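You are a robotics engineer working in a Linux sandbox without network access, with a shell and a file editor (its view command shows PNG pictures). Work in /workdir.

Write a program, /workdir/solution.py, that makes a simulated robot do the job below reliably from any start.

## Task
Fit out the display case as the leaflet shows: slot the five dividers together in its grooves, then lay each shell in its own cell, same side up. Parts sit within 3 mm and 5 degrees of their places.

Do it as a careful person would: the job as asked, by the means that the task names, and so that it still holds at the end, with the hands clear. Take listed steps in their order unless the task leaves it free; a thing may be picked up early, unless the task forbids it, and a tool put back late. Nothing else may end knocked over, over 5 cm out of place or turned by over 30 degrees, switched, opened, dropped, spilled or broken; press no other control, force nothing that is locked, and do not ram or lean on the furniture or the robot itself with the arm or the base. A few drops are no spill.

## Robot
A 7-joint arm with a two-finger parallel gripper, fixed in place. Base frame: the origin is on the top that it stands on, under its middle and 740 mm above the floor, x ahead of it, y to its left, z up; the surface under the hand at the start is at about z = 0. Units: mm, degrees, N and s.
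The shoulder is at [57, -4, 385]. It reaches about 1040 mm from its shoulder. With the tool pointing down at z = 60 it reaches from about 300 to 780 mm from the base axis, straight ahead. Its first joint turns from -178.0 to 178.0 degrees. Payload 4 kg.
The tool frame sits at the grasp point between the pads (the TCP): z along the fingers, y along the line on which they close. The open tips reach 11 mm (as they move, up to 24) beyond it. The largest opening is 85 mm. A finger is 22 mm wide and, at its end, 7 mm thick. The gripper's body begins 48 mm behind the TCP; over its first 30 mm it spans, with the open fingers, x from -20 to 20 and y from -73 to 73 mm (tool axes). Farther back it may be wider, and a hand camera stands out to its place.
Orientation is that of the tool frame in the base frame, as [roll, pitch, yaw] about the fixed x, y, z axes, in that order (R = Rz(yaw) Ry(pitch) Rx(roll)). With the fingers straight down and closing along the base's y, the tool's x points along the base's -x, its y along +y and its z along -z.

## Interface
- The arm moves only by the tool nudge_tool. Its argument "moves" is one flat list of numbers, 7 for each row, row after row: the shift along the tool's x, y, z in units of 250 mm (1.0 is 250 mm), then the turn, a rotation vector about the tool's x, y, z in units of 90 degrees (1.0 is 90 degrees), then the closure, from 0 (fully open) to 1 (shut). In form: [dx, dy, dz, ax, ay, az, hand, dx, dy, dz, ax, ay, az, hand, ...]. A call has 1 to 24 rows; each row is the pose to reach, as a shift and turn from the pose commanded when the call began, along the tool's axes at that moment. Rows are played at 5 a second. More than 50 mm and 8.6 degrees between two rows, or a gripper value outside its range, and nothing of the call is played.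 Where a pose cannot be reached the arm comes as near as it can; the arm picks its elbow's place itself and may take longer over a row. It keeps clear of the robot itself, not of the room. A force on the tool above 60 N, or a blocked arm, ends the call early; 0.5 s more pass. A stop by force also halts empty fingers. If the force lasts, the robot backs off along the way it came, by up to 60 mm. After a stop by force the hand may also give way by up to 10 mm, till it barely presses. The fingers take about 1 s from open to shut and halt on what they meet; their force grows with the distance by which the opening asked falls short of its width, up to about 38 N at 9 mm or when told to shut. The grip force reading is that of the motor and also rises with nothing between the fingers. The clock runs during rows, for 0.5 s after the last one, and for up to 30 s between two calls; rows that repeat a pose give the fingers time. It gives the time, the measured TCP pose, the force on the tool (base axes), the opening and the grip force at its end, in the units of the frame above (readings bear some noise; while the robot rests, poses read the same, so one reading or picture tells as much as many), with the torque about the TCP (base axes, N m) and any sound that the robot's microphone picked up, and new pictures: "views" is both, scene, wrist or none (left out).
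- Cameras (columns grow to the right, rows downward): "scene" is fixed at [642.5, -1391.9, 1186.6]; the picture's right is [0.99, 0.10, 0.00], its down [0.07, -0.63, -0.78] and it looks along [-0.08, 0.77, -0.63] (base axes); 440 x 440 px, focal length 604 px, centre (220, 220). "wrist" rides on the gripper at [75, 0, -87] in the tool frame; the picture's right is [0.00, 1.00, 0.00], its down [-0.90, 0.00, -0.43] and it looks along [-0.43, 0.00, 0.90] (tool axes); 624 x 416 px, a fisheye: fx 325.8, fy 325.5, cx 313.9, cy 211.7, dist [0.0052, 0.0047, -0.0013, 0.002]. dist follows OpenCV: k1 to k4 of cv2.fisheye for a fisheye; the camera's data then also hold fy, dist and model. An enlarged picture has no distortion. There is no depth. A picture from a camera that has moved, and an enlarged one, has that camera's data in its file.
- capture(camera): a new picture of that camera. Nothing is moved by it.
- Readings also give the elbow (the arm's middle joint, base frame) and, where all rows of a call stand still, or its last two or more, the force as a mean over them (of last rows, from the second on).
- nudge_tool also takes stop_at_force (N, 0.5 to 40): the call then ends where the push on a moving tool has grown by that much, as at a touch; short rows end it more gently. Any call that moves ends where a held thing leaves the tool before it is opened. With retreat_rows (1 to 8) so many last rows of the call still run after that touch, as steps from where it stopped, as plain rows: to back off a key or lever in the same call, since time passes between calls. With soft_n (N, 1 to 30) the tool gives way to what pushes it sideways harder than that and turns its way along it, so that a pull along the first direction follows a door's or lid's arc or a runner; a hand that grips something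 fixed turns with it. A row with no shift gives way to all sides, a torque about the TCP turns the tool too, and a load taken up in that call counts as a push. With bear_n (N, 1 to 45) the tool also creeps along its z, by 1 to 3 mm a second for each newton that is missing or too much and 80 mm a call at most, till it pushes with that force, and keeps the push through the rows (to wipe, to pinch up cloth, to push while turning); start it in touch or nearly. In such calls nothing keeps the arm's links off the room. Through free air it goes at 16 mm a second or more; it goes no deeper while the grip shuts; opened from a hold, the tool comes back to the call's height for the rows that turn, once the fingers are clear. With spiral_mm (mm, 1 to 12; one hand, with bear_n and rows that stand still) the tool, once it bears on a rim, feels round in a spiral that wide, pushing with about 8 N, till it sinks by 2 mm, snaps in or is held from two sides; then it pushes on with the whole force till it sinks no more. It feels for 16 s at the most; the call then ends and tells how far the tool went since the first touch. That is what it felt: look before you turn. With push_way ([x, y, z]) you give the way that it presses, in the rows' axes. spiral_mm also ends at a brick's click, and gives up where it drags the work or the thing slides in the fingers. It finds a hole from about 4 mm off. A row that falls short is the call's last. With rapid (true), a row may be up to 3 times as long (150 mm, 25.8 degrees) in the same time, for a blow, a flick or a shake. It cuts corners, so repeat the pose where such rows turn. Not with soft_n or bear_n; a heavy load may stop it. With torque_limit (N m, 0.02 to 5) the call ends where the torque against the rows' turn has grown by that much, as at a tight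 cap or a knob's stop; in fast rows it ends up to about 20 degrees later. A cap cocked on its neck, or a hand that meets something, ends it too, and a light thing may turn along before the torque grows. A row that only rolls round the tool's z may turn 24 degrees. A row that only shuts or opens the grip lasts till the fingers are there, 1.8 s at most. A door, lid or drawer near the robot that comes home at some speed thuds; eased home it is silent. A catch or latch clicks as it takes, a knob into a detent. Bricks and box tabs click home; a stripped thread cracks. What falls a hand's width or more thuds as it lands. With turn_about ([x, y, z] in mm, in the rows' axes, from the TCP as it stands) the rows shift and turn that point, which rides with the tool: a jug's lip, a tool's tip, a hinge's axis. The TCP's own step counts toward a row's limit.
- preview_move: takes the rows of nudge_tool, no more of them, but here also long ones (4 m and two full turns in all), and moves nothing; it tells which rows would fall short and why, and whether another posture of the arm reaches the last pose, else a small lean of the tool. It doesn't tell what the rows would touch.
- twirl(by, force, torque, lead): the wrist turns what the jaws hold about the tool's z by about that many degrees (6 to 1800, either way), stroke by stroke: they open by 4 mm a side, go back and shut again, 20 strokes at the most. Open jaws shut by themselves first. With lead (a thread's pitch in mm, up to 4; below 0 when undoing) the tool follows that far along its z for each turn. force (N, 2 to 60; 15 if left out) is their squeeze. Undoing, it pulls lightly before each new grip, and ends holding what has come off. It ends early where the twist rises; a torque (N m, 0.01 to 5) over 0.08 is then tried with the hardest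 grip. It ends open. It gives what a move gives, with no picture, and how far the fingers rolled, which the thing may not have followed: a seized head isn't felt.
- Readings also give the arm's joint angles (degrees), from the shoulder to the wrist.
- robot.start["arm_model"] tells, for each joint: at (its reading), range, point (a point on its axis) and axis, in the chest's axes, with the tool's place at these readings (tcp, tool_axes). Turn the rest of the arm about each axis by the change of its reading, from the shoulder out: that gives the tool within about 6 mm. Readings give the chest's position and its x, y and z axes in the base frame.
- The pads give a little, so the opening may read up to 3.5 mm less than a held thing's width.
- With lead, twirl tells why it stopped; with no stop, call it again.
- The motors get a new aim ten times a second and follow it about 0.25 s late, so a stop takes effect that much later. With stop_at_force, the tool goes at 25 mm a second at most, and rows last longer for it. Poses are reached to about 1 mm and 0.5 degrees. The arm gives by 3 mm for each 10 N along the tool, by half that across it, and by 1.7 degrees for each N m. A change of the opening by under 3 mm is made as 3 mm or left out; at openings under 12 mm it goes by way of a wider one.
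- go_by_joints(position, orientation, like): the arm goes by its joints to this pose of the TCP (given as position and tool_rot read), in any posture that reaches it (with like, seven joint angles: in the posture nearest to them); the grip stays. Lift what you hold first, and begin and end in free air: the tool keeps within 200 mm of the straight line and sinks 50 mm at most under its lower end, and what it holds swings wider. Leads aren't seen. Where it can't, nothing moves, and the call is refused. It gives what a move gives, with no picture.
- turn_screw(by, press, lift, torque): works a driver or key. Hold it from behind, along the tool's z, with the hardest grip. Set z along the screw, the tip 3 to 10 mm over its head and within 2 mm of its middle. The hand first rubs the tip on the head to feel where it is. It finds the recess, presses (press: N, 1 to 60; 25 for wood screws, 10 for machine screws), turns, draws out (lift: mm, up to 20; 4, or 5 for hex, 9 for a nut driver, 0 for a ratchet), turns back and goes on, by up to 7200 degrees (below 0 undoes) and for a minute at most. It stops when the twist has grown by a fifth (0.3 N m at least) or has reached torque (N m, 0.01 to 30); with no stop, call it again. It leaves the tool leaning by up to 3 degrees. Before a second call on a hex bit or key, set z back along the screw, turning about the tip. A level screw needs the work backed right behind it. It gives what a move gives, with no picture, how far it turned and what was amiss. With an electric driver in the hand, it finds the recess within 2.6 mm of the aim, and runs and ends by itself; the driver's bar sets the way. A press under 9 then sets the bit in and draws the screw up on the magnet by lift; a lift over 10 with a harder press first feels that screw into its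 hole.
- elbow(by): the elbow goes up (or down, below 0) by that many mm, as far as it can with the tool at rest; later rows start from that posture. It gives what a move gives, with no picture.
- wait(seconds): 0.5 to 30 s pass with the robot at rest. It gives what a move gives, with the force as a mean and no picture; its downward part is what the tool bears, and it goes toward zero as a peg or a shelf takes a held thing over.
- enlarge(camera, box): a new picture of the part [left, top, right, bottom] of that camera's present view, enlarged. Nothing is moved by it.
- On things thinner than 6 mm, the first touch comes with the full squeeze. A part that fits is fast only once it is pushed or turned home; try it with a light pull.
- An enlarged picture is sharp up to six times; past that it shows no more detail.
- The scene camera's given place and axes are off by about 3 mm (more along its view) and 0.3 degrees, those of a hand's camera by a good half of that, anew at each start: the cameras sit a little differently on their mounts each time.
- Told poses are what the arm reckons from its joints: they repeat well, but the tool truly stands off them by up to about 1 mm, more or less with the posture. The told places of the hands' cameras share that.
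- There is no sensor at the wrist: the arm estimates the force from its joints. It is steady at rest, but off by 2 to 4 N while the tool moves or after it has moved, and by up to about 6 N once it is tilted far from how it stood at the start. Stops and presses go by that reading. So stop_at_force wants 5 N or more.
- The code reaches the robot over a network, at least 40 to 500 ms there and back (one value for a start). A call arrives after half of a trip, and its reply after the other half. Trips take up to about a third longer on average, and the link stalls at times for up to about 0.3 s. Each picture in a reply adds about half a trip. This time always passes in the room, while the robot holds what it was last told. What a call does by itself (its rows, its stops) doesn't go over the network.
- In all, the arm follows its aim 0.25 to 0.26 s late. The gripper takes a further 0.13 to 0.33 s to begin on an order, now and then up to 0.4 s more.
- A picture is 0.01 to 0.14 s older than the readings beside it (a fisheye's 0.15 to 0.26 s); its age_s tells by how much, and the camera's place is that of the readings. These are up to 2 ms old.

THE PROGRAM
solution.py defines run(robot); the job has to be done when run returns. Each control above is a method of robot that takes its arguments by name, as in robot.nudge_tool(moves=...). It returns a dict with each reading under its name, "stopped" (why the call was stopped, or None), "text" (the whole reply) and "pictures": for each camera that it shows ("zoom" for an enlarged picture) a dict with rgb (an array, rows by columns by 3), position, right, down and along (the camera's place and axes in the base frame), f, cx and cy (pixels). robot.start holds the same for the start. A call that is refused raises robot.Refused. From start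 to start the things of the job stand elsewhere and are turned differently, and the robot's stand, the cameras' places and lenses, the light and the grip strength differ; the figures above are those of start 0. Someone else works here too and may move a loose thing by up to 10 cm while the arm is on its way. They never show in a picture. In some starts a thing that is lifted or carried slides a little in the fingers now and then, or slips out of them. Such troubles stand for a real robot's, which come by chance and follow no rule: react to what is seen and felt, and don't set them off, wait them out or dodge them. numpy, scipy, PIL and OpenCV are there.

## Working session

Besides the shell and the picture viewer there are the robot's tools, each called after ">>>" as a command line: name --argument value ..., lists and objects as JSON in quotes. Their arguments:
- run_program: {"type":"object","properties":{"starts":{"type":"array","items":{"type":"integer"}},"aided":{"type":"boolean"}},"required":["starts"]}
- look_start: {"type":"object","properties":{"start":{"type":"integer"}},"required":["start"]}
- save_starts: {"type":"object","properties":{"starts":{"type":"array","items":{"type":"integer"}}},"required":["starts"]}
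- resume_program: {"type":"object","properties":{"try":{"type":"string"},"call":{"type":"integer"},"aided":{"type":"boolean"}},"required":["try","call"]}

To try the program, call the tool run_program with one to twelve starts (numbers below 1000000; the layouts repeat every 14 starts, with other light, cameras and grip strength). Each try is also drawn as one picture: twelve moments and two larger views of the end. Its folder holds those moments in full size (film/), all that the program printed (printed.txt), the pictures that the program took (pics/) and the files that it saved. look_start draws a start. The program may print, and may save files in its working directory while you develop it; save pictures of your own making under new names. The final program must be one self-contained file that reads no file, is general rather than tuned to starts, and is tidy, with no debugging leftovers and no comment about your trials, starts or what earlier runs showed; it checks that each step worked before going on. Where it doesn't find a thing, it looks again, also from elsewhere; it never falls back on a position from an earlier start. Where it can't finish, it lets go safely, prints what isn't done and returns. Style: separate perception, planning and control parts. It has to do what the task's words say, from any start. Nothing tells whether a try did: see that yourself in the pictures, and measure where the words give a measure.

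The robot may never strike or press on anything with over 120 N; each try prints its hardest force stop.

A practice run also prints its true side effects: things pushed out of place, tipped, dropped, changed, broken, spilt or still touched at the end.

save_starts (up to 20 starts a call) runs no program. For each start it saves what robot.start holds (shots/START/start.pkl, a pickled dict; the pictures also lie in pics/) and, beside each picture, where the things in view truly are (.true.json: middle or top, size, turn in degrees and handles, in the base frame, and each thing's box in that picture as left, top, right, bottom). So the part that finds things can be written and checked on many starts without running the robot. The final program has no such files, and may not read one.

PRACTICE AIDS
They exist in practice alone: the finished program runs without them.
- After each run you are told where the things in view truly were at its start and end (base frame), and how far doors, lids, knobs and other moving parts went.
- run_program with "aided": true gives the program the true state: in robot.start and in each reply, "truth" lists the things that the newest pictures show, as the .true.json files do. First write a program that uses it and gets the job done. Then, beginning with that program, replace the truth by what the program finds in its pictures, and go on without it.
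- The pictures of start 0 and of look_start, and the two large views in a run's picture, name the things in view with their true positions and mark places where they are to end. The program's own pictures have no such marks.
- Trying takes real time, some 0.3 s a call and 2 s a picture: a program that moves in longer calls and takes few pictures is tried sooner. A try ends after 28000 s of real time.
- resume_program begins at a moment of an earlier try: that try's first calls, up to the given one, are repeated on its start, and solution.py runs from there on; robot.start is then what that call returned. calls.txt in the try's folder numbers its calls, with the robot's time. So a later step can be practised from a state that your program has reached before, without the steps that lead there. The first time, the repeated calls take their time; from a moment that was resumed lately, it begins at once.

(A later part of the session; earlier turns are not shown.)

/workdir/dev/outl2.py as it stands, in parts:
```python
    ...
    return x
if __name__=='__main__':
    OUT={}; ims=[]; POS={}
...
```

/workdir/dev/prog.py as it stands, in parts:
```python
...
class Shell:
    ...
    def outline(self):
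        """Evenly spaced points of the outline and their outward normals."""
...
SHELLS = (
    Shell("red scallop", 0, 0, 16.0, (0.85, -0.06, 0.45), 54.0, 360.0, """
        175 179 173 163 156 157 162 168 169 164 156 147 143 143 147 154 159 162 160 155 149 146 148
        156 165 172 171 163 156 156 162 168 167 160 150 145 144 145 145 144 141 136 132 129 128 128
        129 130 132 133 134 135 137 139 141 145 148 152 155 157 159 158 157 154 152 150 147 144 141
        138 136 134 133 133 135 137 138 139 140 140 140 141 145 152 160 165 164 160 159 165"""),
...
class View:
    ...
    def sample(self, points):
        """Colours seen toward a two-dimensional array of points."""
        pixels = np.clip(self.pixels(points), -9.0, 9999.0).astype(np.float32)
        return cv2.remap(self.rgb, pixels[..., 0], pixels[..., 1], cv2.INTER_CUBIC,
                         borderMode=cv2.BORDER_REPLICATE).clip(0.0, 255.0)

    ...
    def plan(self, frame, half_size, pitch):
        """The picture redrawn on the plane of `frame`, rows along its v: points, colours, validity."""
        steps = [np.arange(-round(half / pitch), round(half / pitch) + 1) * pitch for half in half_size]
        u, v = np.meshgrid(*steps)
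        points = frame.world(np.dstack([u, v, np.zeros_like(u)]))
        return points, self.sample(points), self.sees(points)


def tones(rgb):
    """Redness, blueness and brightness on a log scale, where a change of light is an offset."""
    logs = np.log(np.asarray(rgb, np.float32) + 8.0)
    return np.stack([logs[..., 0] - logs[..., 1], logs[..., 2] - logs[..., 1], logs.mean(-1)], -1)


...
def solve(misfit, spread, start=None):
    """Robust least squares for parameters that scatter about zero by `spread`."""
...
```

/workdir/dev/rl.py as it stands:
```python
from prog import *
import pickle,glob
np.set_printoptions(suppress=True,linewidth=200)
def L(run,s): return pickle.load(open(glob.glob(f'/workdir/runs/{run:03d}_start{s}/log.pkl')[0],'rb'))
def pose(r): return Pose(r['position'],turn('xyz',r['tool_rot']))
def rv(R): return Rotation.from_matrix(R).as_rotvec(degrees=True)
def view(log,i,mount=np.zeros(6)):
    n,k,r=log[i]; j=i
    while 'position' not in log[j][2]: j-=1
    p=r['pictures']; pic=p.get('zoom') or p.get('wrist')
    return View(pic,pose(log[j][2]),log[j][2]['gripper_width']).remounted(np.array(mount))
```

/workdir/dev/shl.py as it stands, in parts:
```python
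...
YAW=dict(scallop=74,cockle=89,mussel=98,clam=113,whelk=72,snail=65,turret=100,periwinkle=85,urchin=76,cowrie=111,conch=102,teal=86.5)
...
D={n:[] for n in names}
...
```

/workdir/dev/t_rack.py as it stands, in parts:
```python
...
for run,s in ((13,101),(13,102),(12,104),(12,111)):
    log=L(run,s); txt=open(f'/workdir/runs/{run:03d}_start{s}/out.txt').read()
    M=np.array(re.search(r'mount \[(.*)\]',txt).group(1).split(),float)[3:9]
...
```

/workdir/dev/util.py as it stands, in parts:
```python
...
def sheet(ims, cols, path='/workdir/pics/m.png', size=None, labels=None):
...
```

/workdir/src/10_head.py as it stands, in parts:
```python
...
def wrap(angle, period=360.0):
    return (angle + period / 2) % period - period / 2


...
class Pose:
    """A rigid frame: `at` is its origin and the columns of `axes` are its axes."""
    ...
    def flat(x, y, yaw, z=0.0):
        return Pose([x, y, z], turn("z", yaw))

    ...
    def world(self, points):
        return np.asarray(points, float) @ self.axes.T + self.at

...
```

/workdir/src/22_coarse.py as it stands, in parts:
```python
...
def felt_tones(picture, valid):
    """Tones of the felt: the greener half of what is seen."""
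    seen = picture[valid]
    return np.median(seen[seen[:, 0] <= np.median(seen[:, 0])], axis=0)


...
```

```bash
cd /workdir; grep -E "SHELL|grip |gripped|placed|: |STOP|pressed" runs/019_start302/out.txt | sed -n '1,200p' | cut -c1-130 | grep -v "STOP stopped in row" | head -120
```

```text
[61 85s] front long divider: it has shifted in the fingers
[93 124s] front long divider: it has shifted in the fingers
[260 368s]    pressed [ 0.3 -0.3 -1.1] [-2.5 -0.7 12.8]
[263 373s]    pressed [ 0.2  0.2 -1.1] [0.  0.7 3.8]
[266 378s]    pressed [-0.1 -0.8 -1. ] [-2.8 -0.8 12. ]
[269 382s]    pressed [-0.1  0.  -0.9] [-3.7 -0.4 11.8]
[272 387s]    pressed [ 0.5 -0.3 -1. ] [-3.  -0.9  9.6]
[275 391s]    pressed [ 0.2  0.2 -1. ] [-2.1  0.1 11.1]
[290 412s]    grip red scallop -216 0 31.5
[294 420s]    gripped -0.1 [-0.9 -0.6  1.1] [0.2 0.2 0.4] [-18.2  74.1   6.7  45.5  -7.1  60.5 -43.1]
[299 427s]    placed -0.1 [-1.5 -0.6  3. ] [ 0.2 -0.2  0.2] [  8.1  51.3   5.6 113.8 -16.8  15.6 -69.2]
[306 436s] SHELL red scallop [ 1.2 -0.3] -1.1
[312 443s]    grip white cockle -125 0 27.8
[316 451s]    gripped -0.3 [0.2 0.7 0.4] [-0.2 -0.2  0.5] [-38.3  80.  -25.4  35.5  27.1  67.6  61.5]
[321 458s]    placed -0.3 [-1.2 -1.4  4.1] [-0.3 -0.   0.5] [ -9.   54.2 -11.4 104.7  24.1  23.8  -9.4]
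[327 466s] SHELL white cockle [0.9 0.4] -0.3
[333 473s]    grip blue mussel -118 0 21.0
[337 481s]    gripped -0.5 [-0.9  1.9  0.5] [ 0.5 -0.2 -0.2] [-21.5  72.8 -22.6  54.   26.   57.4  54.9]
[342 488s]    placed -0.5 [1.  0.  1.6] [-0.1 -0.1 -0.3] [-12.7  56.7 -10.1  95.2  17.1  29.5   9.5]
[348 494s] SHELL blue mussel [1.2 0.3] -0.7
[354 501s]    grip yellow clam -212 0 25.8
[358 508s]    gripped -0.5 [-0.8 -0.2  0.6] [-0.4 -0.1  0.3] [-27.4  71.   -5.2  53.6   6.1  55.6  -1.8]
[363 515s]    placed -0.5 [-0.3 -1.7  1.1] [0.  0.2 0.3] [ -6.6  59.4   6.4  84.7  -9.3  36.6 -59.1]
[369 520s] SHELL yellow clam [-0.7 -0.7] -0.4
[378 525s]    grip orange whelk -145 10 20.3
[382 533s]    gripped 0.2 [-1.1  0.2 -0.9] [-0.6 -0.4  0.1] [-22.8  81.2 -14.1  30.3  11.4  59.7  18.9]
[387 541s]    placed -0.5 [0.8 0.1 1.5] [-0.1 -0.4  0. ] [  2.8  49.9   4.  132.7   5.8 -12.7 -16. ]
[393 549s] SHELL orange whelk [1.5 0.5] -0.4
[397 559s]    gripped -0.5 [ 1.  -0.5 -0.8] [-0.2 -0.3 -0.1] [  2.6  49.9   4.  132.6   6.9 -12.5 -16.6]
[399 561s]    placed -0.5 [1.4 0.2 0.4] [ 0.  -0.4 -0.1] [  2.8  49.9   4.1 132.8   6.8 -12.7 -16.6]
[405 569s] SHELL orange whelk [ 0.3 -0.3] -0.6
[411 577s]    grip violet snail -179 0 20.2
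[415 584s]    gripped -0.4 [-1.8 -1.1 -0.1] [-0.2 -0.4  0. ] [-30.6  61.9  -2.6  77.4   3.3  40.7 -12.2]
[420 590s]    placed -0.4 [ 0.9 -0.1  2.4] [-0.1 -0.3  0.2] [ -7.3  51.2   0.8 113.2  -1.9  15.6 -33.9]
[426 599s] SHELL violet snail [ 0.9 -0.6] -1.6
[432 607s]    grip cream turret -133 0 16.7
[436 616s]    gripped -0.4 [ 0.1 -1.2 -0.1] [-0.4 -0.  -0.2] [-31.1  83.6 -23.   25.5  23.9  73.2  63. ]
[441 622s]    placed -0.4 [-1.3  0.8  0.5] [-0.6 -0.1 -0.3] [-17.9  54.3  -9.1 103.1  18.9  23.9  -2.6]
[447 630s] SHELL cream turret [1.3 0.3] -0.4
[453 638s]    grip black periwinkle -175 0 21.2
[457 645s]    gripped 0.6 [-0.1 -2.3 -1. ] [-0.1 -0.4  0.1] [-18.8  80.4 -11.6  31.3  12.2  68.9  -3.8]
[462 652s]    placed 0.6 [0.4 0.4 1.4] [-0.3 -0.1  0.2] [-19.8  57.3  -5.9  91.9   9.7  31.4 -31.4]
[475 669s] SHELL black periwinkle [ 1.4 -1.2] -3.6
[479 678s]    gripped -0.1 [ 1.1  0.  -0.4] [-0.4  0.5  0.1] [-19.8  57.1  -5.9  92.3   9.5  30.9 -31.1]
[481 680s]    placed -0.1 [ 0.4 -0.1  0.2] [ 0.1 -0.4 -0. ] [-20.1  57.2  -6.5  92.3  10.7  31.  -28.8]
[487 687s] SHELL black periwinkle [1.1 0.1] 0.3
[493 692s]    grip green urchin -138 0 29.5
[497 700s]    gripped -0.7 [-0.1  0.5 -0.2] [-0.3 -0.2  0.2] [-33.1  65.8 -19.8  72.1  25.4  46.2  19.3]
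[502 707s]    placed -0.7 [ 1.3  0.9 -1.1] [ 0.7 -0.1  0.3] [-10.5  49.4  -0.9 129.1  23.2   1.7 -16.2]
[508 715s] SHELL green urchin [0.8 0.6] 1.3
[514 722s]    grip tiger cowrie -120 0 23.9
[518 732s]    gripped -0.2 [0.5 1.5 1.2] [-1.4  0.7  0.9] [-22.6  92.5 -13.9   2.   14.1  85.2  88.1]
[523 740s]    placed -0.2 [-1.1 -0.4  3.3] [-0.2  0.1  1.1] [-14.3  50.    1.2 119.7  -4.8  10.3  35.2]
[529 748s] SHELL tiger cowrie [0.9 0.2] 1.3
[535 756s]    grip pink conch -133 0 25.1
[539 765s]    gripped -0.8 [-1.8 -0.1  0.3] [-0.3 -0.5  0.3] [-34.4  68.8  -8.5  59.9  10.3  51.8  69.1]
[544 771s]    placed -0.8 [-1.8 -1.6  3.3] [-0.4 -0.3  0.3] [-18.5  52.1   1.4 109.4  -3.7  18.7  25.1]
[550 779s] SHELL pink conch [1.5 0.5] 0.1
[554 789s]    gripped -0.1 [-1.4  0.9 -1.2] [-0.6  0.2 -0.2] [-18.8  52.1   1.1 109.9  -3.1  18.   24.5]
[556 791s]    placed -0.1 [-0.5 -0.9 -0.1] [-0.4  0.1 -0.3] [-18.7  52.    1.1 110.   -3.1  17.9  24.5]
[562 799s] SHELL pink conch [-0.  -0.2] 0.1
[568 807s]    grip teal turban -162 0 21.7
[572 814s]    gripped -0.6 [ 1.5 -0.4 -0.2] [-0.2 -0.2  0.1] [-17.3  66.5   1.2  64.7  -1.4  48.9  18.2]
[577 820s]    placed -0.6 [0.6 0.4 1.3] [ 0.3 -0.6  0. ] [-18.9  55.2   5.2  97.7  -9.1  27.5   3.3]
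[583 828s] SHELL teal turban [ 0.9 -0.2] 0.7
[587 831s] SHELL red scallop [0.6 0.1] -0.9
[591 833s] SHELL white cockle [0.9 0.3] -0.2
[595 836s] SHELL blue mussel [1.1 0.5] -0.6
[599 841s] SHELL yellow clam [-0.2 -0.7] -0.3
[603 847s] SHELL orange whelk [ 0.3 -0.4] -0.5
[607 849s] SHELL violet snail [ 0.6 -0.7] -1.5
[611 851s] SHELL cream turret [1.2 0.2] -0.3
[622 866s] SHELL black periwinkle [0.8 0.7] 0.8
[626 869s] SHELL green urchin [0.8 0.7] 0.1
[630 871s] SHELL tiger cowrie [0.4 0.3] 0.5
[634 874s] SHELL pink conch [-0.  -0.4] 0.1
[638 876s] SHELL teal turban [ 1.1 -0.4] 0.7
```

```bash
cd /workdir; grep -n -i "cowrie" runs/019_start301/out.txt | grep -v search | head -14 | cut -c1-160; grep -E "SHELL" runs/019_start301/out.txt | head -30 | cut -c1-80
```

```text
201:[543 842s]    fit tiger cowrie [723.1 326. ] 50.9 0.5 0.99
202:[545 845s]    grip tiger cowrie -120 0 23.9
205:[548 853s] tiger cowrie: the fingers met something on their way down
209:[563 878s]    fit tiger cowrie [506.6 222. ] -170.3 0.22 0.56
211:[570 891s]    fit tiger cowrie [266.2 199.7] -36.3 0.4 0.62
213:[577 907s]    fit tiger cowrie [506.3 250.2] 46.0 0.2 0.47
215:[584 921s]    fit tiger cowrie [334.7 196.5] -62.3 0.37 0.46
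216:[584 921s] tiger cowrie: it is nowhere to be seen
219:[599 945s]    fit tiger cowrie [506.2 250.2] 45.1 0.21 0.51
221:[606 958s]    fit tiger cowrie [266.4 199.6] -34.9 0.38 0.57
223:[613 975s]    fit tiger cowrie [506.9 221.6] -170.1 0.21 0.49
225:[620 988s]    fit tiger cowrie [333.3 196.3] -61.5 0.37 0.51
226:[620 988s] tiger cowrie: it is nowhere to be seen
229:[635 1013s]    fit tiger cowrie [506.2 251. ] 47.8 0.2 0.54
[281 426s] SHELL red scallop [ 0.5 -0.1] -3.2
[303 474s] SHELL red scallop [0.2 0.1] -3.0
[324 509s] SHELL white cockle [-0.1 -0.2] 0.2
[345 541s] SHELL blue mussel [-0.2  0.1] 0.5
[366 571s] SHELL yellow clam [-0.9 -1.9] 0.4
[378 588s] SHELL yellow clam [1.6 1. ] -0.6
[390 606s] SHELL yellow clam [0.1 0.1] -0.5
[414 637s] SHELL orange whelk [-0.6  0.5] -1.1
[435 671s] SHELL violet snail [1.6 0.5] 0.5
[448 695s] SHELL violet snail [0.1 0.7] 0.5
[483 754s] SHELL cream turret [0.  0.1] -0.3
[504 785s] SHELL black periwinkle [0.3 0.2] -2.7
[523 815s] SHELL black periwinkle [-0.3  1.2] 2.5
[535 835s] SHELL black periwinkle [0.6 0.3] -0.3
[757 1241s] SHELL pink conch [1.1 0.5] -0.1
[778 1273s] SHELL teal turban [0.3 1. ] 0.1
[782 1276s] SHELL red scallop [0.5 0.1] -3.1
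[786 1280s] SHELL white cockle [-0.3 -0.2] 0.2
[790 1283s] SHELL blue mussel [-0.3  0.2] 0.6
[811 1327s] SHELL yellow clam [0.2 0.2] -0.4
[815 1333s] SHELL orange whelk [-0.6  0.4] -1.1
[819 1336s] SHELL violet snail [0.1 0.7] 0.5
[916 1522s] SHELL cream turret [-0.3  0.2] -0.3
[920 1527s] SHELL black periwinkle [0.7 0.2] 2.2
[941 1560s] SHELL green urchin [ 0.2 -0.2] 0.5
[1172 1994s] SHELL pink conch [0.8 0.2] 0.1
[1176 1998s] SHELL teal turban [0.2 1.3] 0.1
[1180 2002s] SHELL red scallop [0.3 0.2] -3.2
[1184 2005s] SHELL white cockle [-0.1 -0.2] 0.2
[1188 2009s] SHELL blue mussel [-0.1  0.2] 0.5
```

View /workdir/runs/019_start302/film.png

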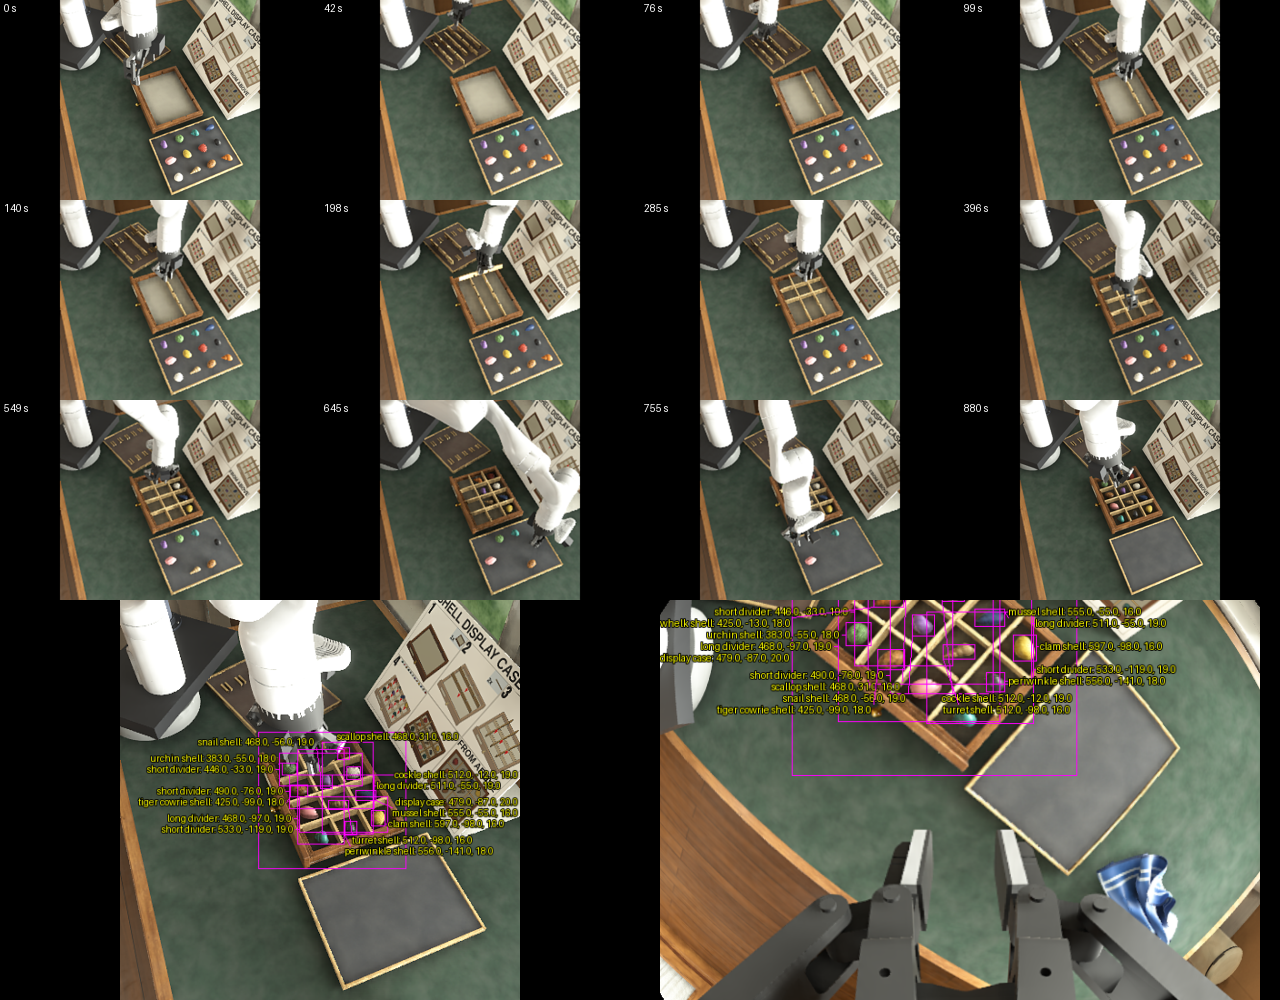

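```bash
cd /workdir; sed -n '199,216p' runs/019_start301/out.txt | cut -c1-250; echo; grep -n "overview" runs/019_start301/out.txt | head -8 | cut -c1-200; echo; sed -n '/^\[281 /,/^\[303 /p' runs/019_start301/out.txt | cut -c1-200; grep -E "^\[[0-9]+ [0-9]+s\] [a-z]+ [a-z ]+: " runs/019_start301/out.txt | cut -c1-100 | head -20
```

```text
[535 835s] SHELL black periwinkle [0.6 0.3] -0.3
[539 839s]    fit green urchin [595.  263.9] 15.9 0.53 0.97
[543 842s]    fit tiger cowrie [723.1 326. ] 50.9 0.5 0.99
[545 845s]    grip tiger cowrie -120 0 23.9
[547 852s]   resync [-2.  -0.2  0.7]
[548 853s]   STOP REACH [721.1 326.   61.1] [723.1 326.6  35.2] [26.2 90.5  5.8  1.2 -5.8 87.9 84.6]
[548 853s] tiger cowrie: the fingers met something on their way down
[551 858s]   resync [-1.1 -0.7 -2.7]
[556 864s] overview 0.5 0.73 (385.0, 300.0, 0.1) (81.0, 308.0, 3.0) (657.0, 297.0, -0.0) (-160.0, 174.0, -2.4)
[559 868s]   search [657. 297.   0.] urchin 0.63 cowrie 0.49 turban 0.47 conch 0.41 turret 0.35 periwinkle 0.25 cockle 0.24 whelk 0.23 clam 0.07 mussel 0.06 snail 0.02 scallop 0.01
[563 878s]    fit tiger cowrie [506.6 222. ] -170.3 0.22 0.56
[566 882s]   search [385. 300.   0.] cockle 0.66 snail 0.59 whelk 0.58 mussel 0.49 turret 0.47 cowrie 0.46 scallop 0.45 periwinkle 0.41 clam 0.30 conch 0.25 urchin 0.02 turban 0.00
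[570 891s]    fit tiger cowrie [266.2 199.7] -36.3 0.4 0.62
[573 898s]   search [635. 101.   0.] cowrie 0.43 conch 0.38 urchin 0.37 turret 0.35 periwinkle 0.24 whelk 0.12 cockle 0.10 clam 0.03 mussel 0.02 snail 0.01 scallop 0.01 turban 0.00
[577 907s]    fit tiger cowrie [506.3 250.2] 46.0 0.2 0.47
[580 912s]   search [435. 100.   0.] turret 0.42 cowrie 0.39 urchin 0.28 periwinkle 0.18 cockle 0.17 whelk 0.13 conch 0.11 clam 0.04 mussel 0.01 scallop 0.01 snail 0.01 turban 0.00
[584 921s]    fit tiger cowrie [334.7 196.5] -62.3 0.37 0.46
[584 921s] tiger cowrie: it is nowhere to be seen

1:[6 7s] overview 0.81 0.82 (387.0, 301.0, -0.2) (83.0, 306.0, 2.0) (659.0, 298.0, 0.0) (-160.0, 172.0, -2.2)
92:[256 383s] overview 0.65 0.74 (385.0, 300.0, -0.4) (81.0, 308.0, 3.0) (657.0, 296.0, -1.0) (-162.0, 174.0, -2.2)
104:[293 449s] overview 0.61 0.66 (385.0, 301.0, -0.2) (79.0, 307.0, 2.0) (657.0, 297.0, -0.0) (-160.0, 174.0, -2.4)
207:[556 864s] overview 0.5 0.73 (385.0, 300.0, 0.1) (81.0, 308.0, 3.0) (657.0, 297.0, -0.0) (-160.0, 174.0, -2.4)
217:[592 931s] overview 0.49 0.74 (385.0, 301.0, -0.2) (79.0, 308.0, 2.0) (659.0, 296.0, -0.0) (-160.0, 172.0, -2.2)
227:[628 999s] overview 0.5 0.75 (385.0, 301.0, -0.1) (81.0, 307.0, 3.0) (659.0, 297.0, -0.0) (-160.0, 174.0, -2.4)
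237:[664 1069s] overview 0.49 0.74 (385.0, 301.0, -0.1) (81.0, 307.0, 2.0) (659.0, 297.0, -0.0) (-160.0, 174.0, -2.4)
247:[700 1138s] overview 0.49 0.75 (385.0, 301.0, -0.1) (81.0, 307.0, 3.0) (659.0, 296.0, 0.0) (-160.0, 174.0, -2.4)

[281 426s]    fit red scallop [295.6 361.4] -3.5 0.48 0.91
[281 426s] SHELL red scallop [ 0.5 -0.1] -3.2
[285 437s]   STOP stopped in row 4: the force on the tool changed by as much as was asked; the commanded pose now lies on the ro [295.8 362.6  42.9] [295.1 362.1  34.6] [ 67.5  51.8  15.7 109.9 -33.6 
[285 437s] red scallop: the fingers met something on their way down
[293 449s] overview 0.61 0.66 (385.0, 301.0, -0.2) (79.0, 307.0, 2.0) (657.0, 297.0, -0.0) (-160.0, 174.0, -2.4)
[296 453s]   search [657. 297.   0.] cockle 0.72 urchin 0.63 mussel 0.54 snail 0.54 clam 0.53 cowrie 0.49 turban 0.49 periwinkle 0.45 turret 0.45 whelk 0.43 conch 0.42 scallop 0.01
[299 465s]   search [385. 301.   0.] scallop 0.50 turret 0.49 cowrie 0.43 cockle 0.28 conch 0.22 whelk 0.21 periwinkle 0.15 clam 0.06 urchin 0.02 mussel 0.01 snail 0.01 turban 0.00
[302 474s]    case [ 1.15 -0.2 ] -0.22 0.8
[303 474s]    fit red scallop [295.6 362.1] -3.4 0.46 0.89
[285 437s] red scallop: the fingers met something on their way down
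[548 853s] tiger cowrie: the fingers met something on their way down
[584 921s] tiger cowrie: it is nowhere to be seen
[620 988s] tiger cowrie: it is nowhere to be seen
[656 1058s] tiger cowrie: it is nowhere to be seen
[692 1128s] tiger cowrie: it is nowhere to be seen
[728 1198s] tiger cowrie: it is nowhere to be seen
[793 1288s] yellow clam: the case is not where it was
[858 1414s] cream turret: it is nowhere to be seen
[894 1485s] cream turret: it is nowhere to be seen
[980 1636s] tiger cowrie: it is nowhere to be seen
[1016 1706s] tiger cowrie: it is nowhere to be seen
[1052 1774s] tiger cowrie: it is nowhere to be seen
[1088 1843s] tiger cowrie: it is nowhere to be seen
[1124 1911s] tiger cowrie: it is nowhere to be seen
[1160 1979s] tiger cowrie: it is nowhere to be seen
[1258 2125s] tiger cowrie: it is nowhere to be seen
[1294 2193s] tiger cowrie: it is nowhere to be seen
[1330 2263s] tiger cowrie: it is nowhere to be seen
[1366 2332s] tiger cowrie: it is nowhere to be seen
```

```bash
cd /workdir; sed -n '/^\[4[0-9] /,/^\[12[0-9] /p' runs/019_start302/out.txt | cut -c1-140 | head -50; grep -h "   fit " runs/019_start30[12]/out.txt | awk '{print $4,$5,$(NF-1),$NF}' | sort | awk '{k=$1" "$2; a[k]=a[k]" "$3"/"$4} END{for(k in a) print k, substr(a[k],1,400)}' | grep -v cowrie
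```

```text
[41 61s]    case [-0.05  0.03] -0.01 0.96
[41 61s]    held [0.   0.21 0.  ] 1.0 0.3309595713053426
[41 61s]    entered [ 0.33  0.21 -0.  ] [ 1.4  1.2 -0.1]
[42 63s]   STOP stopped in row 5: the force on the tool changed by as much as was asked; the commanded pose now lies on the ro [490.8 -32.3 
[42 63s]    DOWN 0.3 [0.09 0.09 0.26] [-0.1 -0.3 -0.5] [-23.3  58.9 -20.9  95.7  14.7  40.6 133.2]
[50 71s] DIVIDER front long divider (-35.0, 20.0)
[52 74s]    rack [-0.04 -0.49] 0.08 0.53
[54 75s]    seen [-0.  -1.9  0. ] 1.0 [  4.6  50.6 -19.  144.6   7.1   0.5 125.9]
[61 85s]    case [-0.21  0.09] 0.1 0.96
[61 85s]    held [-0.    0.18  0.  ] 0.61 None
[61 85s] front long divider: it has shifted in the fingers
[63 88s]    rack [ 0.29 -0.14] -0.06 0.65
[65 91s]   STOP stopped in row 2: the force on the tool changed by as much as was asked; the commanded pose now lies on the ro [241.3 213.7 
[65 91s]    stood [ 0.5 -0.  36.7] [0.9 0.2 0.1]
[72 99s] DIVIDER front long divider (-35.0, 15.0)
[74 102s]    rack [-0.14  0.22] -0.0 0.61
[76 103s]    seen [ 0.  -0.5  0. ] 0.95 [ 21.1  47.4 -19.  133.    4.    8.3 112.8]
[83 114s]    case [-0.28  0.01] -0.0 0.96
[83 114s]    held [0.   0.13 0.  ] 0.86 10.976152130780747
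[89 120s]    case [0.01 0.18] -0.02 0.97
[89 120s]    held [ 0.   -0.08  0.  ] 0.97 -0.23962396586618695
[89 120s]    error 0.55 0.41 0.07
[93 124s]    case [ 0.41 -0.04] -0.03 0.96
[93 124s]    held [0.   0.11 0.  ] 1.0 None
[93 124s] front long divider: it has shifted in the fingers
[96 128s]    rack [ 0.29 -0.36] -0.08 0.63
[98 132s]    stood [-0.1  0.2 -1.5] [0.2 0.6 3.6]
[105 141s] DIVIDER front long divider (-35.0, 15.0)
[107 144s]    rack [-0.43  0.38] 0.02 0.61
[109 145s]    seen [-0.   0.1  0. ] 1.0 [ 23.1  46.8 -16.2 133.  -10.9   8.2 127.8]
[116 156s]    case [ 0.1  -0.27] 0.03 0.96
[116 156s]    held [0.   0.04 0.  ] 1.0 1.0692346480549872
[121 161s]    case [-0.18 -0.04] -0.02 0.96
orange whelk  0.4/0.99 0.42/1.0 0.49/0.77 0.51/0.82 0.53/0.8 0.56/0.93 0.57/0.91 0.57/0.92
violet snail  0.51/0.8 0.54/0.99 0.57/0.74 0.58/0.77 0.58/0.99 0.59/0.89 0.59/0.89 0.6/0.79
green urchin  0.49/0.82 0.49/0.83 0.49/0.83 0.51/0.83 0.51/0.98 0.53/0.97 0.57/0.98
white cockle  0.73/0.96 0.74/0.99 0.76/0.97 0.78/0.96 0.79/0.93 0.79/0.97 0.81/0.99
teal turban  0.35/0.85 0.37/0.91 0.37/0.91 0.37/0.91 0.38/0.88 0.47/0.96 0.55/0.97
black periwinkle  0.39/0.69 0.41/0.82 0.42/0.82 0.43/0.69 0.43/0.77 0.43/0.79 0.44/0.71 0.44/0.84 0.45/0.69 0.45/0.86 0.46/0.8 0.47/0.77 0.48/0.81
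yellow clam  0.33/1.0 0.42/0.93 0.43/0.93 0.44/0.92 0.44/0.96 0.45/0.93 0.45/0.96 0.45/0.98 0.45/1.0
cream turret  0.12/0.52 0.14/0.58 0.16/0.54 0.16/0.57 0.18/0.52 0.19/0.66 0.23/0.6 0.23/0.63 0.25/0.59 0.25/0.6 0.25/0.62 0.26/0.59 0.26/0.63 0.32/0.67 0.45/0.96 0.5/0.99 0.54/0.86 0.54/0.87 0.58/0.83 0.58/0.86 0.59/0.83
pink conch  0.35/0.96 0.41/0.79 0.41/0.83 0.42/0.76 0.44/1.0 0.46/0.82 0.47/0.78 0.47/0.82
blue mussel  0.53/0.99 0.56/0.85 0.56/1.0 0.58/0.79 0.58/0.99 0.58/0.99 0.6/0.82
red scallop  0.45/0.85 0.46/0.89 0.48/0.86 0.48/0.91 0.54/0.98 0.57/0.99 0.59/1.0 0.6/1.0
```

```bash
cd /workdir/dev; cat > t_v.py <<'E'
from rl import *
from util import sheet
log=L(19,302)
ims=[view(log,i).rgb for i in (54,61,89,93)]
sheet(ims,2,labels=[54,61,89,93])
# wrist distance vs j4
S=np.array([57,-4,385.]); am=log[0][2]['arm_model']; print(am)
E
python3 t_v.py | cut -c1-1500
```

```text
{'at': [-14.62, 27.98, 24.55, 81.81, -11.79, 72.72, -139.84], 'range': [[-175.0, 175.0], [-126.0, 126.0], [-175.0, 175.0], [2.0, 145.0], [-175.0, 175.0], [-117.0, 117.0], [-175.0, 175.0]], 'point': [[60.0, 0.0, -128.3], [58.6, -5.2, 0.0], [152.5, -36.3, 185.8], [251.8, -56.2, 370.4], [407.7, -179.5, 307.3], [485.1, -244.5, 275.9], [485.3, -244.4, 108.4]], 'axis': [[0.0, 0.0, 1.0], [0.2525, 0.9676, 0.0], [-0.454, 0.1184, -0.8831], [0.5847, 0.7875, -0.195], [-0.7301, 0.6156, 0.2966], [0.6447, 0.7645, 0.0002], [-0.0005, 0.0001, 1.0]], 'slides': [False, False, False, False, False, False, False], 'tcp': [485.4, -244.5, -33.6], 'tool_axes': [[-1.0, -0.0003, -0.0005], [-0.0003, 1.0, -0.0001], [0.0005, -0.0001, -1.0]]}
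```

View /workdir/pics/m.png

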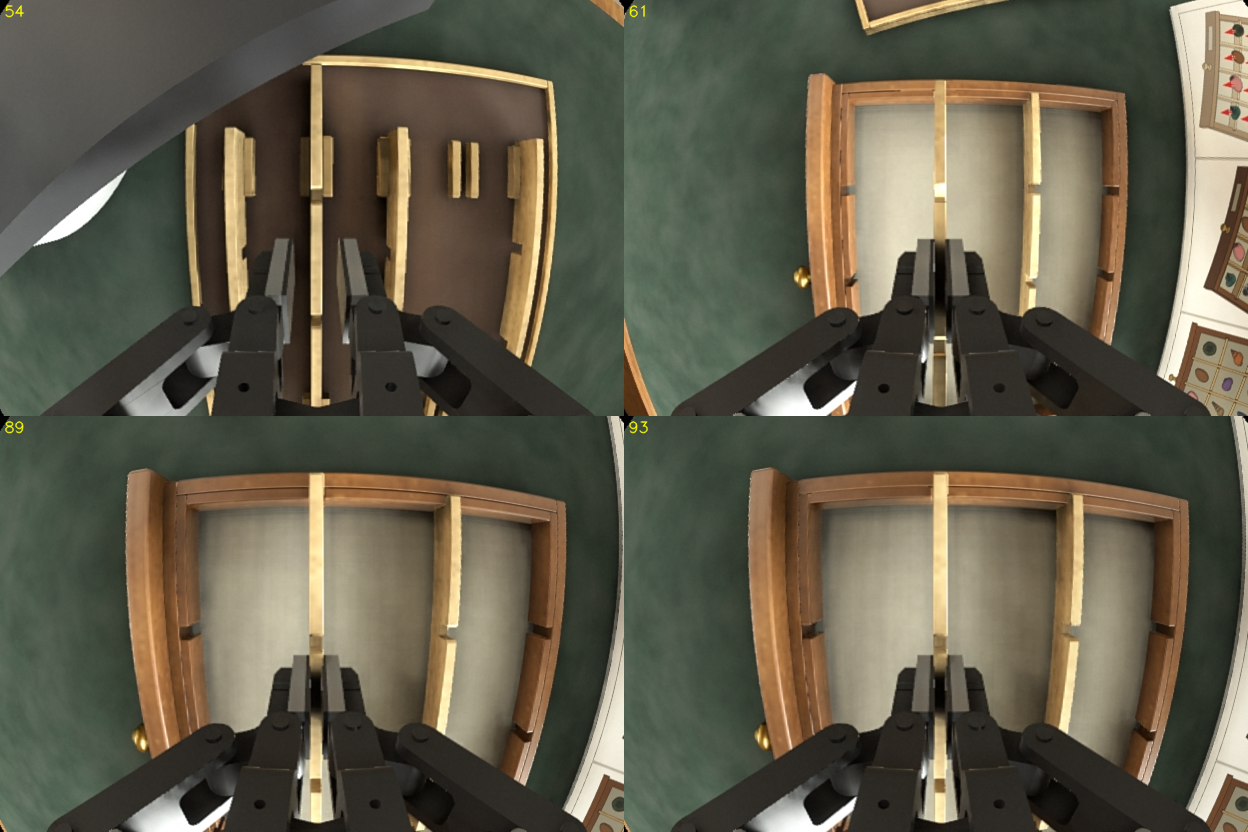

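```bash
cd /workdir/dev; cat > fits.py <<'E'
from rl import *
from util import sheet
import re
def mount_of(run,s):
    t=open(f'/workdir/runs/{run:03d}_start{s}/out.txt').read()
    return np.array(eval(re.findall(r'mount (\[.*\])',t)[-1]))[3:9]
def felt_of(log):
    i=[i for i,(n,k,r) in enumerate(log) if n=='capture' and k['camera']=='wrist'][0]; v=view(log,i)
    pts,c,val=v.plan(Pose([*v.camera.at[:2],0]),(300,300),6); return felt_tones(tones(c),val)
NAME={s.name:s for s in SHELLS}
def fits(run,s):
    log=L(run,s); M=mount_of(run,s); out=[]
    for l in open(f'/workdir/runs/{run:03d}_start{s}/out.txt'):
        m=re.match(r'\[(\d+) \d+s\]\s+fit (\w+ \w+) \[(.*)\] (\S+) (\S+) (\S+)',l)
        if m:
            sh=NAME[m[2]]; xy=np.array(m[3].split(),float)
            out.append((int(m[1]),sh,view(log,int(m[1]),M),Pose.flat(*xy,float(m[4]),sh.level),float(m[5]),float(m[6])))
    return out,felt_of(log)
def cut(v,sh,f,draw=True):
    im=v.plan(f,(27,27),.2)[1].copy()
    if draw:
        for p in sh.outline[0][::3]: cv2.circle(im,(int(round(p[0]*5+135)),int(round(p[1]*5+135))),0,(0,255,255),1)
    return im[::-1]
if __name__=='__main__':
    ims=[];lab=[]
    F,_=fits(19,302)
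    for i,sh,v,f,sc,sup in F:
        if i>585 and not(613<i<620): ims.append(cut(v,sh,f)); lab.append(f'{i} {sup}')
    for s in (301,302):
        F,_=fits(19,s)
        for i,sh,v,f,sc,sup in [x for x in F if 'peri' in x[1].name][:4]: ims.append(cut(v,sh,f)*1.6); lab.append(f'{s} {i} {sup} {f.yaw:.1f}')
    sheet(ims,5,labels=lab)
E
python3 fits.py
```

```text
(no output)
```

View /workdir/pics/m.png

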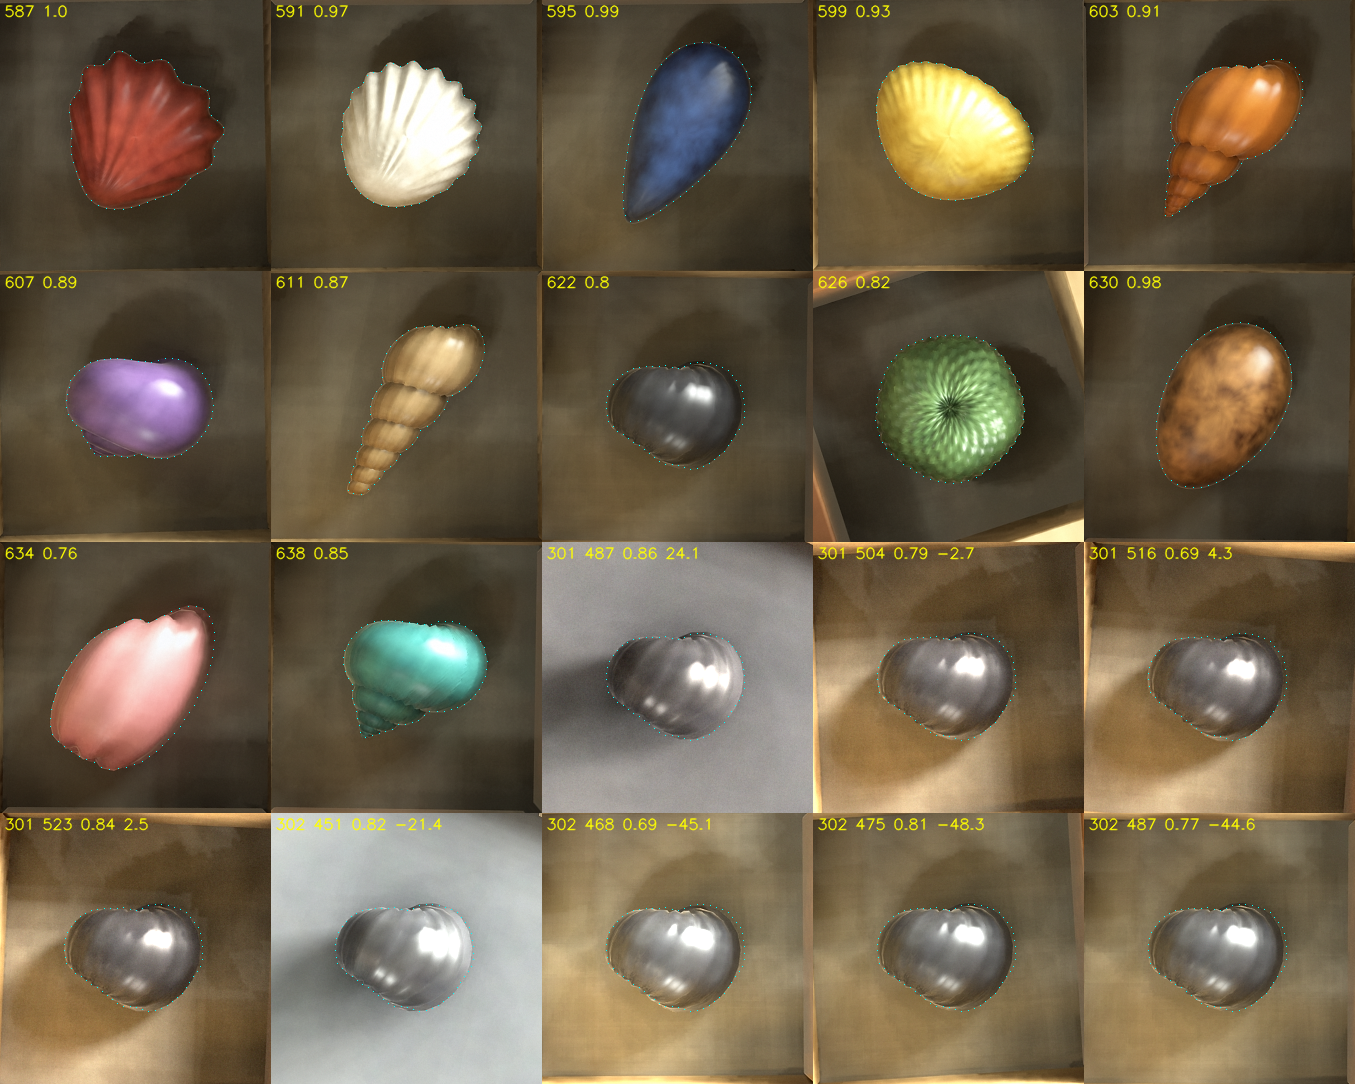

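```bash
cd /workdir; ls runs/019_start302; tail -3 runs/019_start302/printed.txt | cut -c1-300; ls runs/019_start302/pics | tail -4; ls runs/019_start302/film | head -20; cat dev/mktable.py; tail -2 runs/019_start302/calls.txt | cut -c1-200
```

```text
calls.txt
film
film.png
log.pkl
out.txt
pics
printed.txt
solution.py
[638 876s] SHELL teal turban [ 1.1 -0.4] 0.7
[639 880s] done

690_wrist.json
690_wrist.png
691_zoom.json
691_zoom.png
00_0s.png
01_42s.png
02_76s.png
03_99s.png
04_140s.png
05_198s.png
06_285s.png
07_396s.png
08_549s.png
09_645s.png
10_755s.png
11_880s.png
from shl import *
import textwrap
OUT,POS=pickle.load(open('out14.pkl','rb'))
TONE=dict(scallop=(.85,-.06,.45),cockle=(.15,.08,1.1),mussel=(-.07,.47,.25),clam=(.19,-.46,.87),whelk=(.6,-.56,.43),snail=(.36,.48,.66),turret=(.28,-.17,.8),periwinkle=(.14,.13,-.05),urchin=(-.1,-.3,.52),cowrie=(.45,-.34,.5),conch=(.31,.1,1.0),teal=(-.44,.07,.38))
GRIP=dict(scallop=54,cockle=145,mussel=152,clam=58,whelk=125,snail=91,turret=137,periwinkle=95,urchin=132,cowrie=150,conch=137,teal=108)
NAME=dict(scallop='red scallop',cockle='white cockle',mussel='blue mussel',clam='yellow clam',whelk='orange whelk',snail='violet snail',turret='cream turret',periwinkle='black periwinkle',urchin='green urchin',cowrie='tiger cowrie',conch='pink conch',teal='teal turban')
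out='SHELLS = (\n'
for i,n in enumerate(order):
    P=OUT[n]; t=np.degrees(np.arctan2(P[:,1],P[:,0]))%360; o=np.argsort(t)
    r=np.interp(np.arange(720)/2-dict(snail=-1.0,urchin=1.2,mussel=.5,conch=0).get(n,0),t[o],np.hypot(*P.T)[o],period=360)
    if n=='urchin':
        f=np.fft.rfft(r); k=np.arange(len(f)); keep=(k<=1)|(k==5)|(k==10); print('urchin',(np.abs(f[:12])/360).round(2)); r=np.fft.irfft(f*keep)
    else: r=gaussian_filter1d(r,1.0,mode='wrap')
    txt=' '.join(str(int(round(x*10))) for x in r[::8])
    lines=textwrap.wrap(txt,92)
    out+=f'    Shell("{NAME[n]}", {i%4}, {i//4}, {HT[n]}.0, {TONE[n]}, {GRIP[n]}.0, {72.0 if n=="urchin" else 360.0}, """\n'+'\n'.join('        '+l for l in lines)+'"""),\n'
out+=')\n'
open('table.txt','w').write(out); print(out)
638 876.8 s enlarge
639 879.8 s nudge_tool
```

```bash
cd /workdir/dev; cat > shd.py <<'E'
from fits import *
import shl, os
order=shl.order; S=dict(zip(order,SHELLS)); KEY={s.name:n for n,s in S.items()}
# true end yaws in the base frame: scallop cockle mussel clam whelk snail turret periwinkle urchin cowrie
END={(19,301):[56,60,61,60,59,61,60,62,62,None],(19,302):[13,15,15,15,14,14,15,18,16,16]}
exec(open('ends.py').read()) if os.path.exists('ends.py') else None
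def crop(v,f): return v
DATA={n:[] for n in order}   # (tag, view, frame, true yaw or None, in cell)
for n in order:
    for k,(z,f,v) in enumerate(shl.D[n]): DATA[n].append((f'14.{k}',z,f,f.yaw,False))
for (run,s),end in END.items():
    F,felt=fits(run,s); T=0 if s%14 in (2,6,7,13) else -45
    for n in order:
        G=[x for x in F if x[1] is S[n] and x[4]>0.3 and x[5]>0.68]
        if not G: continue
        k=order.index(n); e=end[k] if k<10 else None
        log_grips=[int(re.match(r'\[(\d+)',l)[1]) for l in open(f'/workdir/runs/{run:03d}_start{s}/out.txt') if 'gripped' in l]
        DATA[n].append((f'{s}t',G[0][2],G[0][3],shl.YAW[n]+T-60,False))
        first=[x for x in G[1:] if np.linalg.norm(x[3].at-G[0][3].at)>30]
        moved=[a for a,b in zip(first,first[1:]) if any(a[0]<g<a[0]+9 for g in log_grips)]
        for x in first:
            final=not moved or x[0]>moved[-1][0]
            DATA[n].append((f'{s}.{x[0]}',x[2],x[3],(e-60 if e is not None and final else None),True))
E
cat > t_cue.py <<'E'
from shd import *
import sys
def profile(v,f,pts,nrm,reach):
    across=np.arange(-reach-.8,reach+.81,.1); tang=np.cross([0,0,1.],nrm)
    return across,np.mean([v.sample(f.world(pts[:,None]+across[:,None]*nrm[:,None]+t*tang[:,None])) for t in (-.25,0,.25)],0)
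def offsets(v,f,pts,nrm,reach,cue):
    across,c=profile(v,f,pts,nrm,reach)
    if cue[0]=='rgb': g=np.linalg.norm(gaussian_filter1d(c,2,axis=1,order=1),axis=-1)
    else: g=np.linalg.norm(gaussian_filter1d(tones(c)*[1,1,cue[1]],cue[2],axis=1,order=1),axis=-1)*100
    g=g[:,8:-8]; a=across[8:-8]; r=np.arange(len(g)); b=g[:,1:-1].argmax(1)+1
    l,p,n=g[r,b-1],g[r,b],g[r,b+1]; ok=(p>=l)&(p>=n)
    return a[b]+.05*(n-l)/np.maximum(2*p-l-n,1e-6),ok,p
def fit(v,f,pts,nrm,cue):
    J=np.column_stack([nrm[:,0],nrm[:,1],np.radians(np.cross(pts,nrm)[:,2])])
    for reach in (1.2,.8,.8,.8):
        d,ok,p=offsets(v,f,pts,nrm,reach,cue)
        x=solve(lambda x:((d-J@x)/.2)[ok],[1,1,15]); f=f*Pose.flat(*x)
    return f,np.where(ok,d-J@x,np.nan)
def normals(P):
    t=np.roll(P,-1,0)-np.roll(P,1,0); n=np.column_stack([t[:,1],-t[:,0],0*t[:,0]]); return n/np.linalg.norm(n,axis=1,keepdims=True)
def train(n,cue,it=3):
    pts,nrm=S[n].outline; FR=[d[2] for d in DATA[n]]
    for k in range(it+1):
        R=[fit(d[1],f,pts,nrm,cue) for d,f in zip(DATA[n],FR)]; FR=[r[0] for r in R]
        if k==it: break
        m=np.nan_to_num(np.nanmedian([r[1] for r in R],axis=0)); pts=pts+gaussian_filter1d(m,.8,mode='wrap')[:,None]*nrm; nrm=normals(pts)
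    e=np.array([wrap(f.yaw-d[3],S[n].period) for d,f in zip(DATA[n],FR) if d[3] is not None])
    return pts,FR,e,[np.mean(np.abs(r[1])<.35) for r in R]
if __name__=='__main__':
  for n in order:
    o=f'{n:10s}'
    for cue in (('rgb',),('t',1.0,2),('t',.4,2),('t',.15,2)):
        pts,FR,e,sup=train(n,cue); o+=f' | {e.mean():5.1f} sd {e.std():.2f} sup {min(sup):.2f}/{np.mean(sup):.2f}'
    print(o,len(e))
E
time python3 t_cue.py 2>&1 | grep -v Warn
```

```text
scallop    |   0.6 sd 0.33 sup 0.84/0.95 |   0.7 sd 0.44 sup 0.88/0.96 |   0.4 sd 0.52 sup 0.89/0.95 |   0.1 sd 0.52 sup 0.83/0.93 11
cockle     |  -0.1 sd 0.16 sup 0.96/0.98 |  -0.1 sd 0.16 sup 0.96/0.99 |  -0.1 sd 0.15 sup 0.97/0.99 |  -0.1 sd 0.15 sup 0.94/0.98 10
mussel     |  -0.1 sd 0.39 sup 0.83/0.94 |  -0.1 sd 0.36 sup 0.96/0.98 |   0.0 sd 0.44 sup 0.94/0.98 |   0.1 sd 0.40 sup 0.93/0.97 10
clam       |  -0.1 sd 0.22 sup 0.93/0.97 |  -0.1 sd 0.25 sup 1.00/1.00 |  -0.2 sd 0.33 sup 1.00/1.00 |  -0.1 sd 0.42 sup 0.96/0.99 10
whelk      |   0.1 sd 0.21 sup 0.86/0.94 |   0.3 sd 0.15 sup 0.79/0.86 |   0.2 sd 0.20 sup 0.84/0.89 |   0.4 sd 0.12 sup 0.76/0.87 10
snail      |  -0.3 sd 0.20 sup 0.79/0.91 |  -0.3 sd 0.19 sup 0.89/0.96 |  -0.1 sd 0.16 sup 0.86/0.95 |  -0.0 sd 0.16 sup 0.86/0.95 10
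turret     |  -0.1 sd 0.15 sup 0.84/0.91 |  -0.0 sd 0.19 sup 0.87/0.95 |   0.0 sd 0.12 sup 0.94/0.98 |   0.1 sd 0.16 sup 0.91/0.97 10
periwinkle |  -2.4 sd 0.61 sup 0.82/0.89 |  -2.3 sd 0.92 sup 0.81/0.90 |  -1.8 sd 0.66 sup 0.81/0.90 |  -0.4 sd 0.39 sup 0.72/0.89 11
urchin     |  -0.3 sd 0.32 sup 0.82/0.91 |  -0.5 sd 0.28 sup 0.87/0.97 |  -0.7 sd 0.28 sup 0.95/0.99 |  -0.8 sd 0.26 sup 0.94/0.98 9
cowrie     |   0.0 sd 0.11 sup 0.94/0.97 |  -0.1 sd 0.19 sup 0.81/0.95 |  -0.1 sd 0.25 sup 0.70/0.94 |  -0.4 sd 0.32 sup 0.92/0.98 7
conch      |   0.4 sd 0.16 sup 0.76/0.89 |   0.4 sd 0.17 sup 0.79/0.94 |   0.4 sd 0.16 sup 0.87/0.97 |   0.5 sd 0.23 sup 0.93/0.99 5
teal       |   0.1 sd 0.04 sup 0.87/0.95 |   0.2 sd 0.03 sup 0.89/0.95 |   0.3 sd 0.05 sup 0.88/0.94 |   0.2 sd 0.05 sup 0.87/0.93 5
real	0m23.286s
user	0m22.341s
sys	0m1.076s
```

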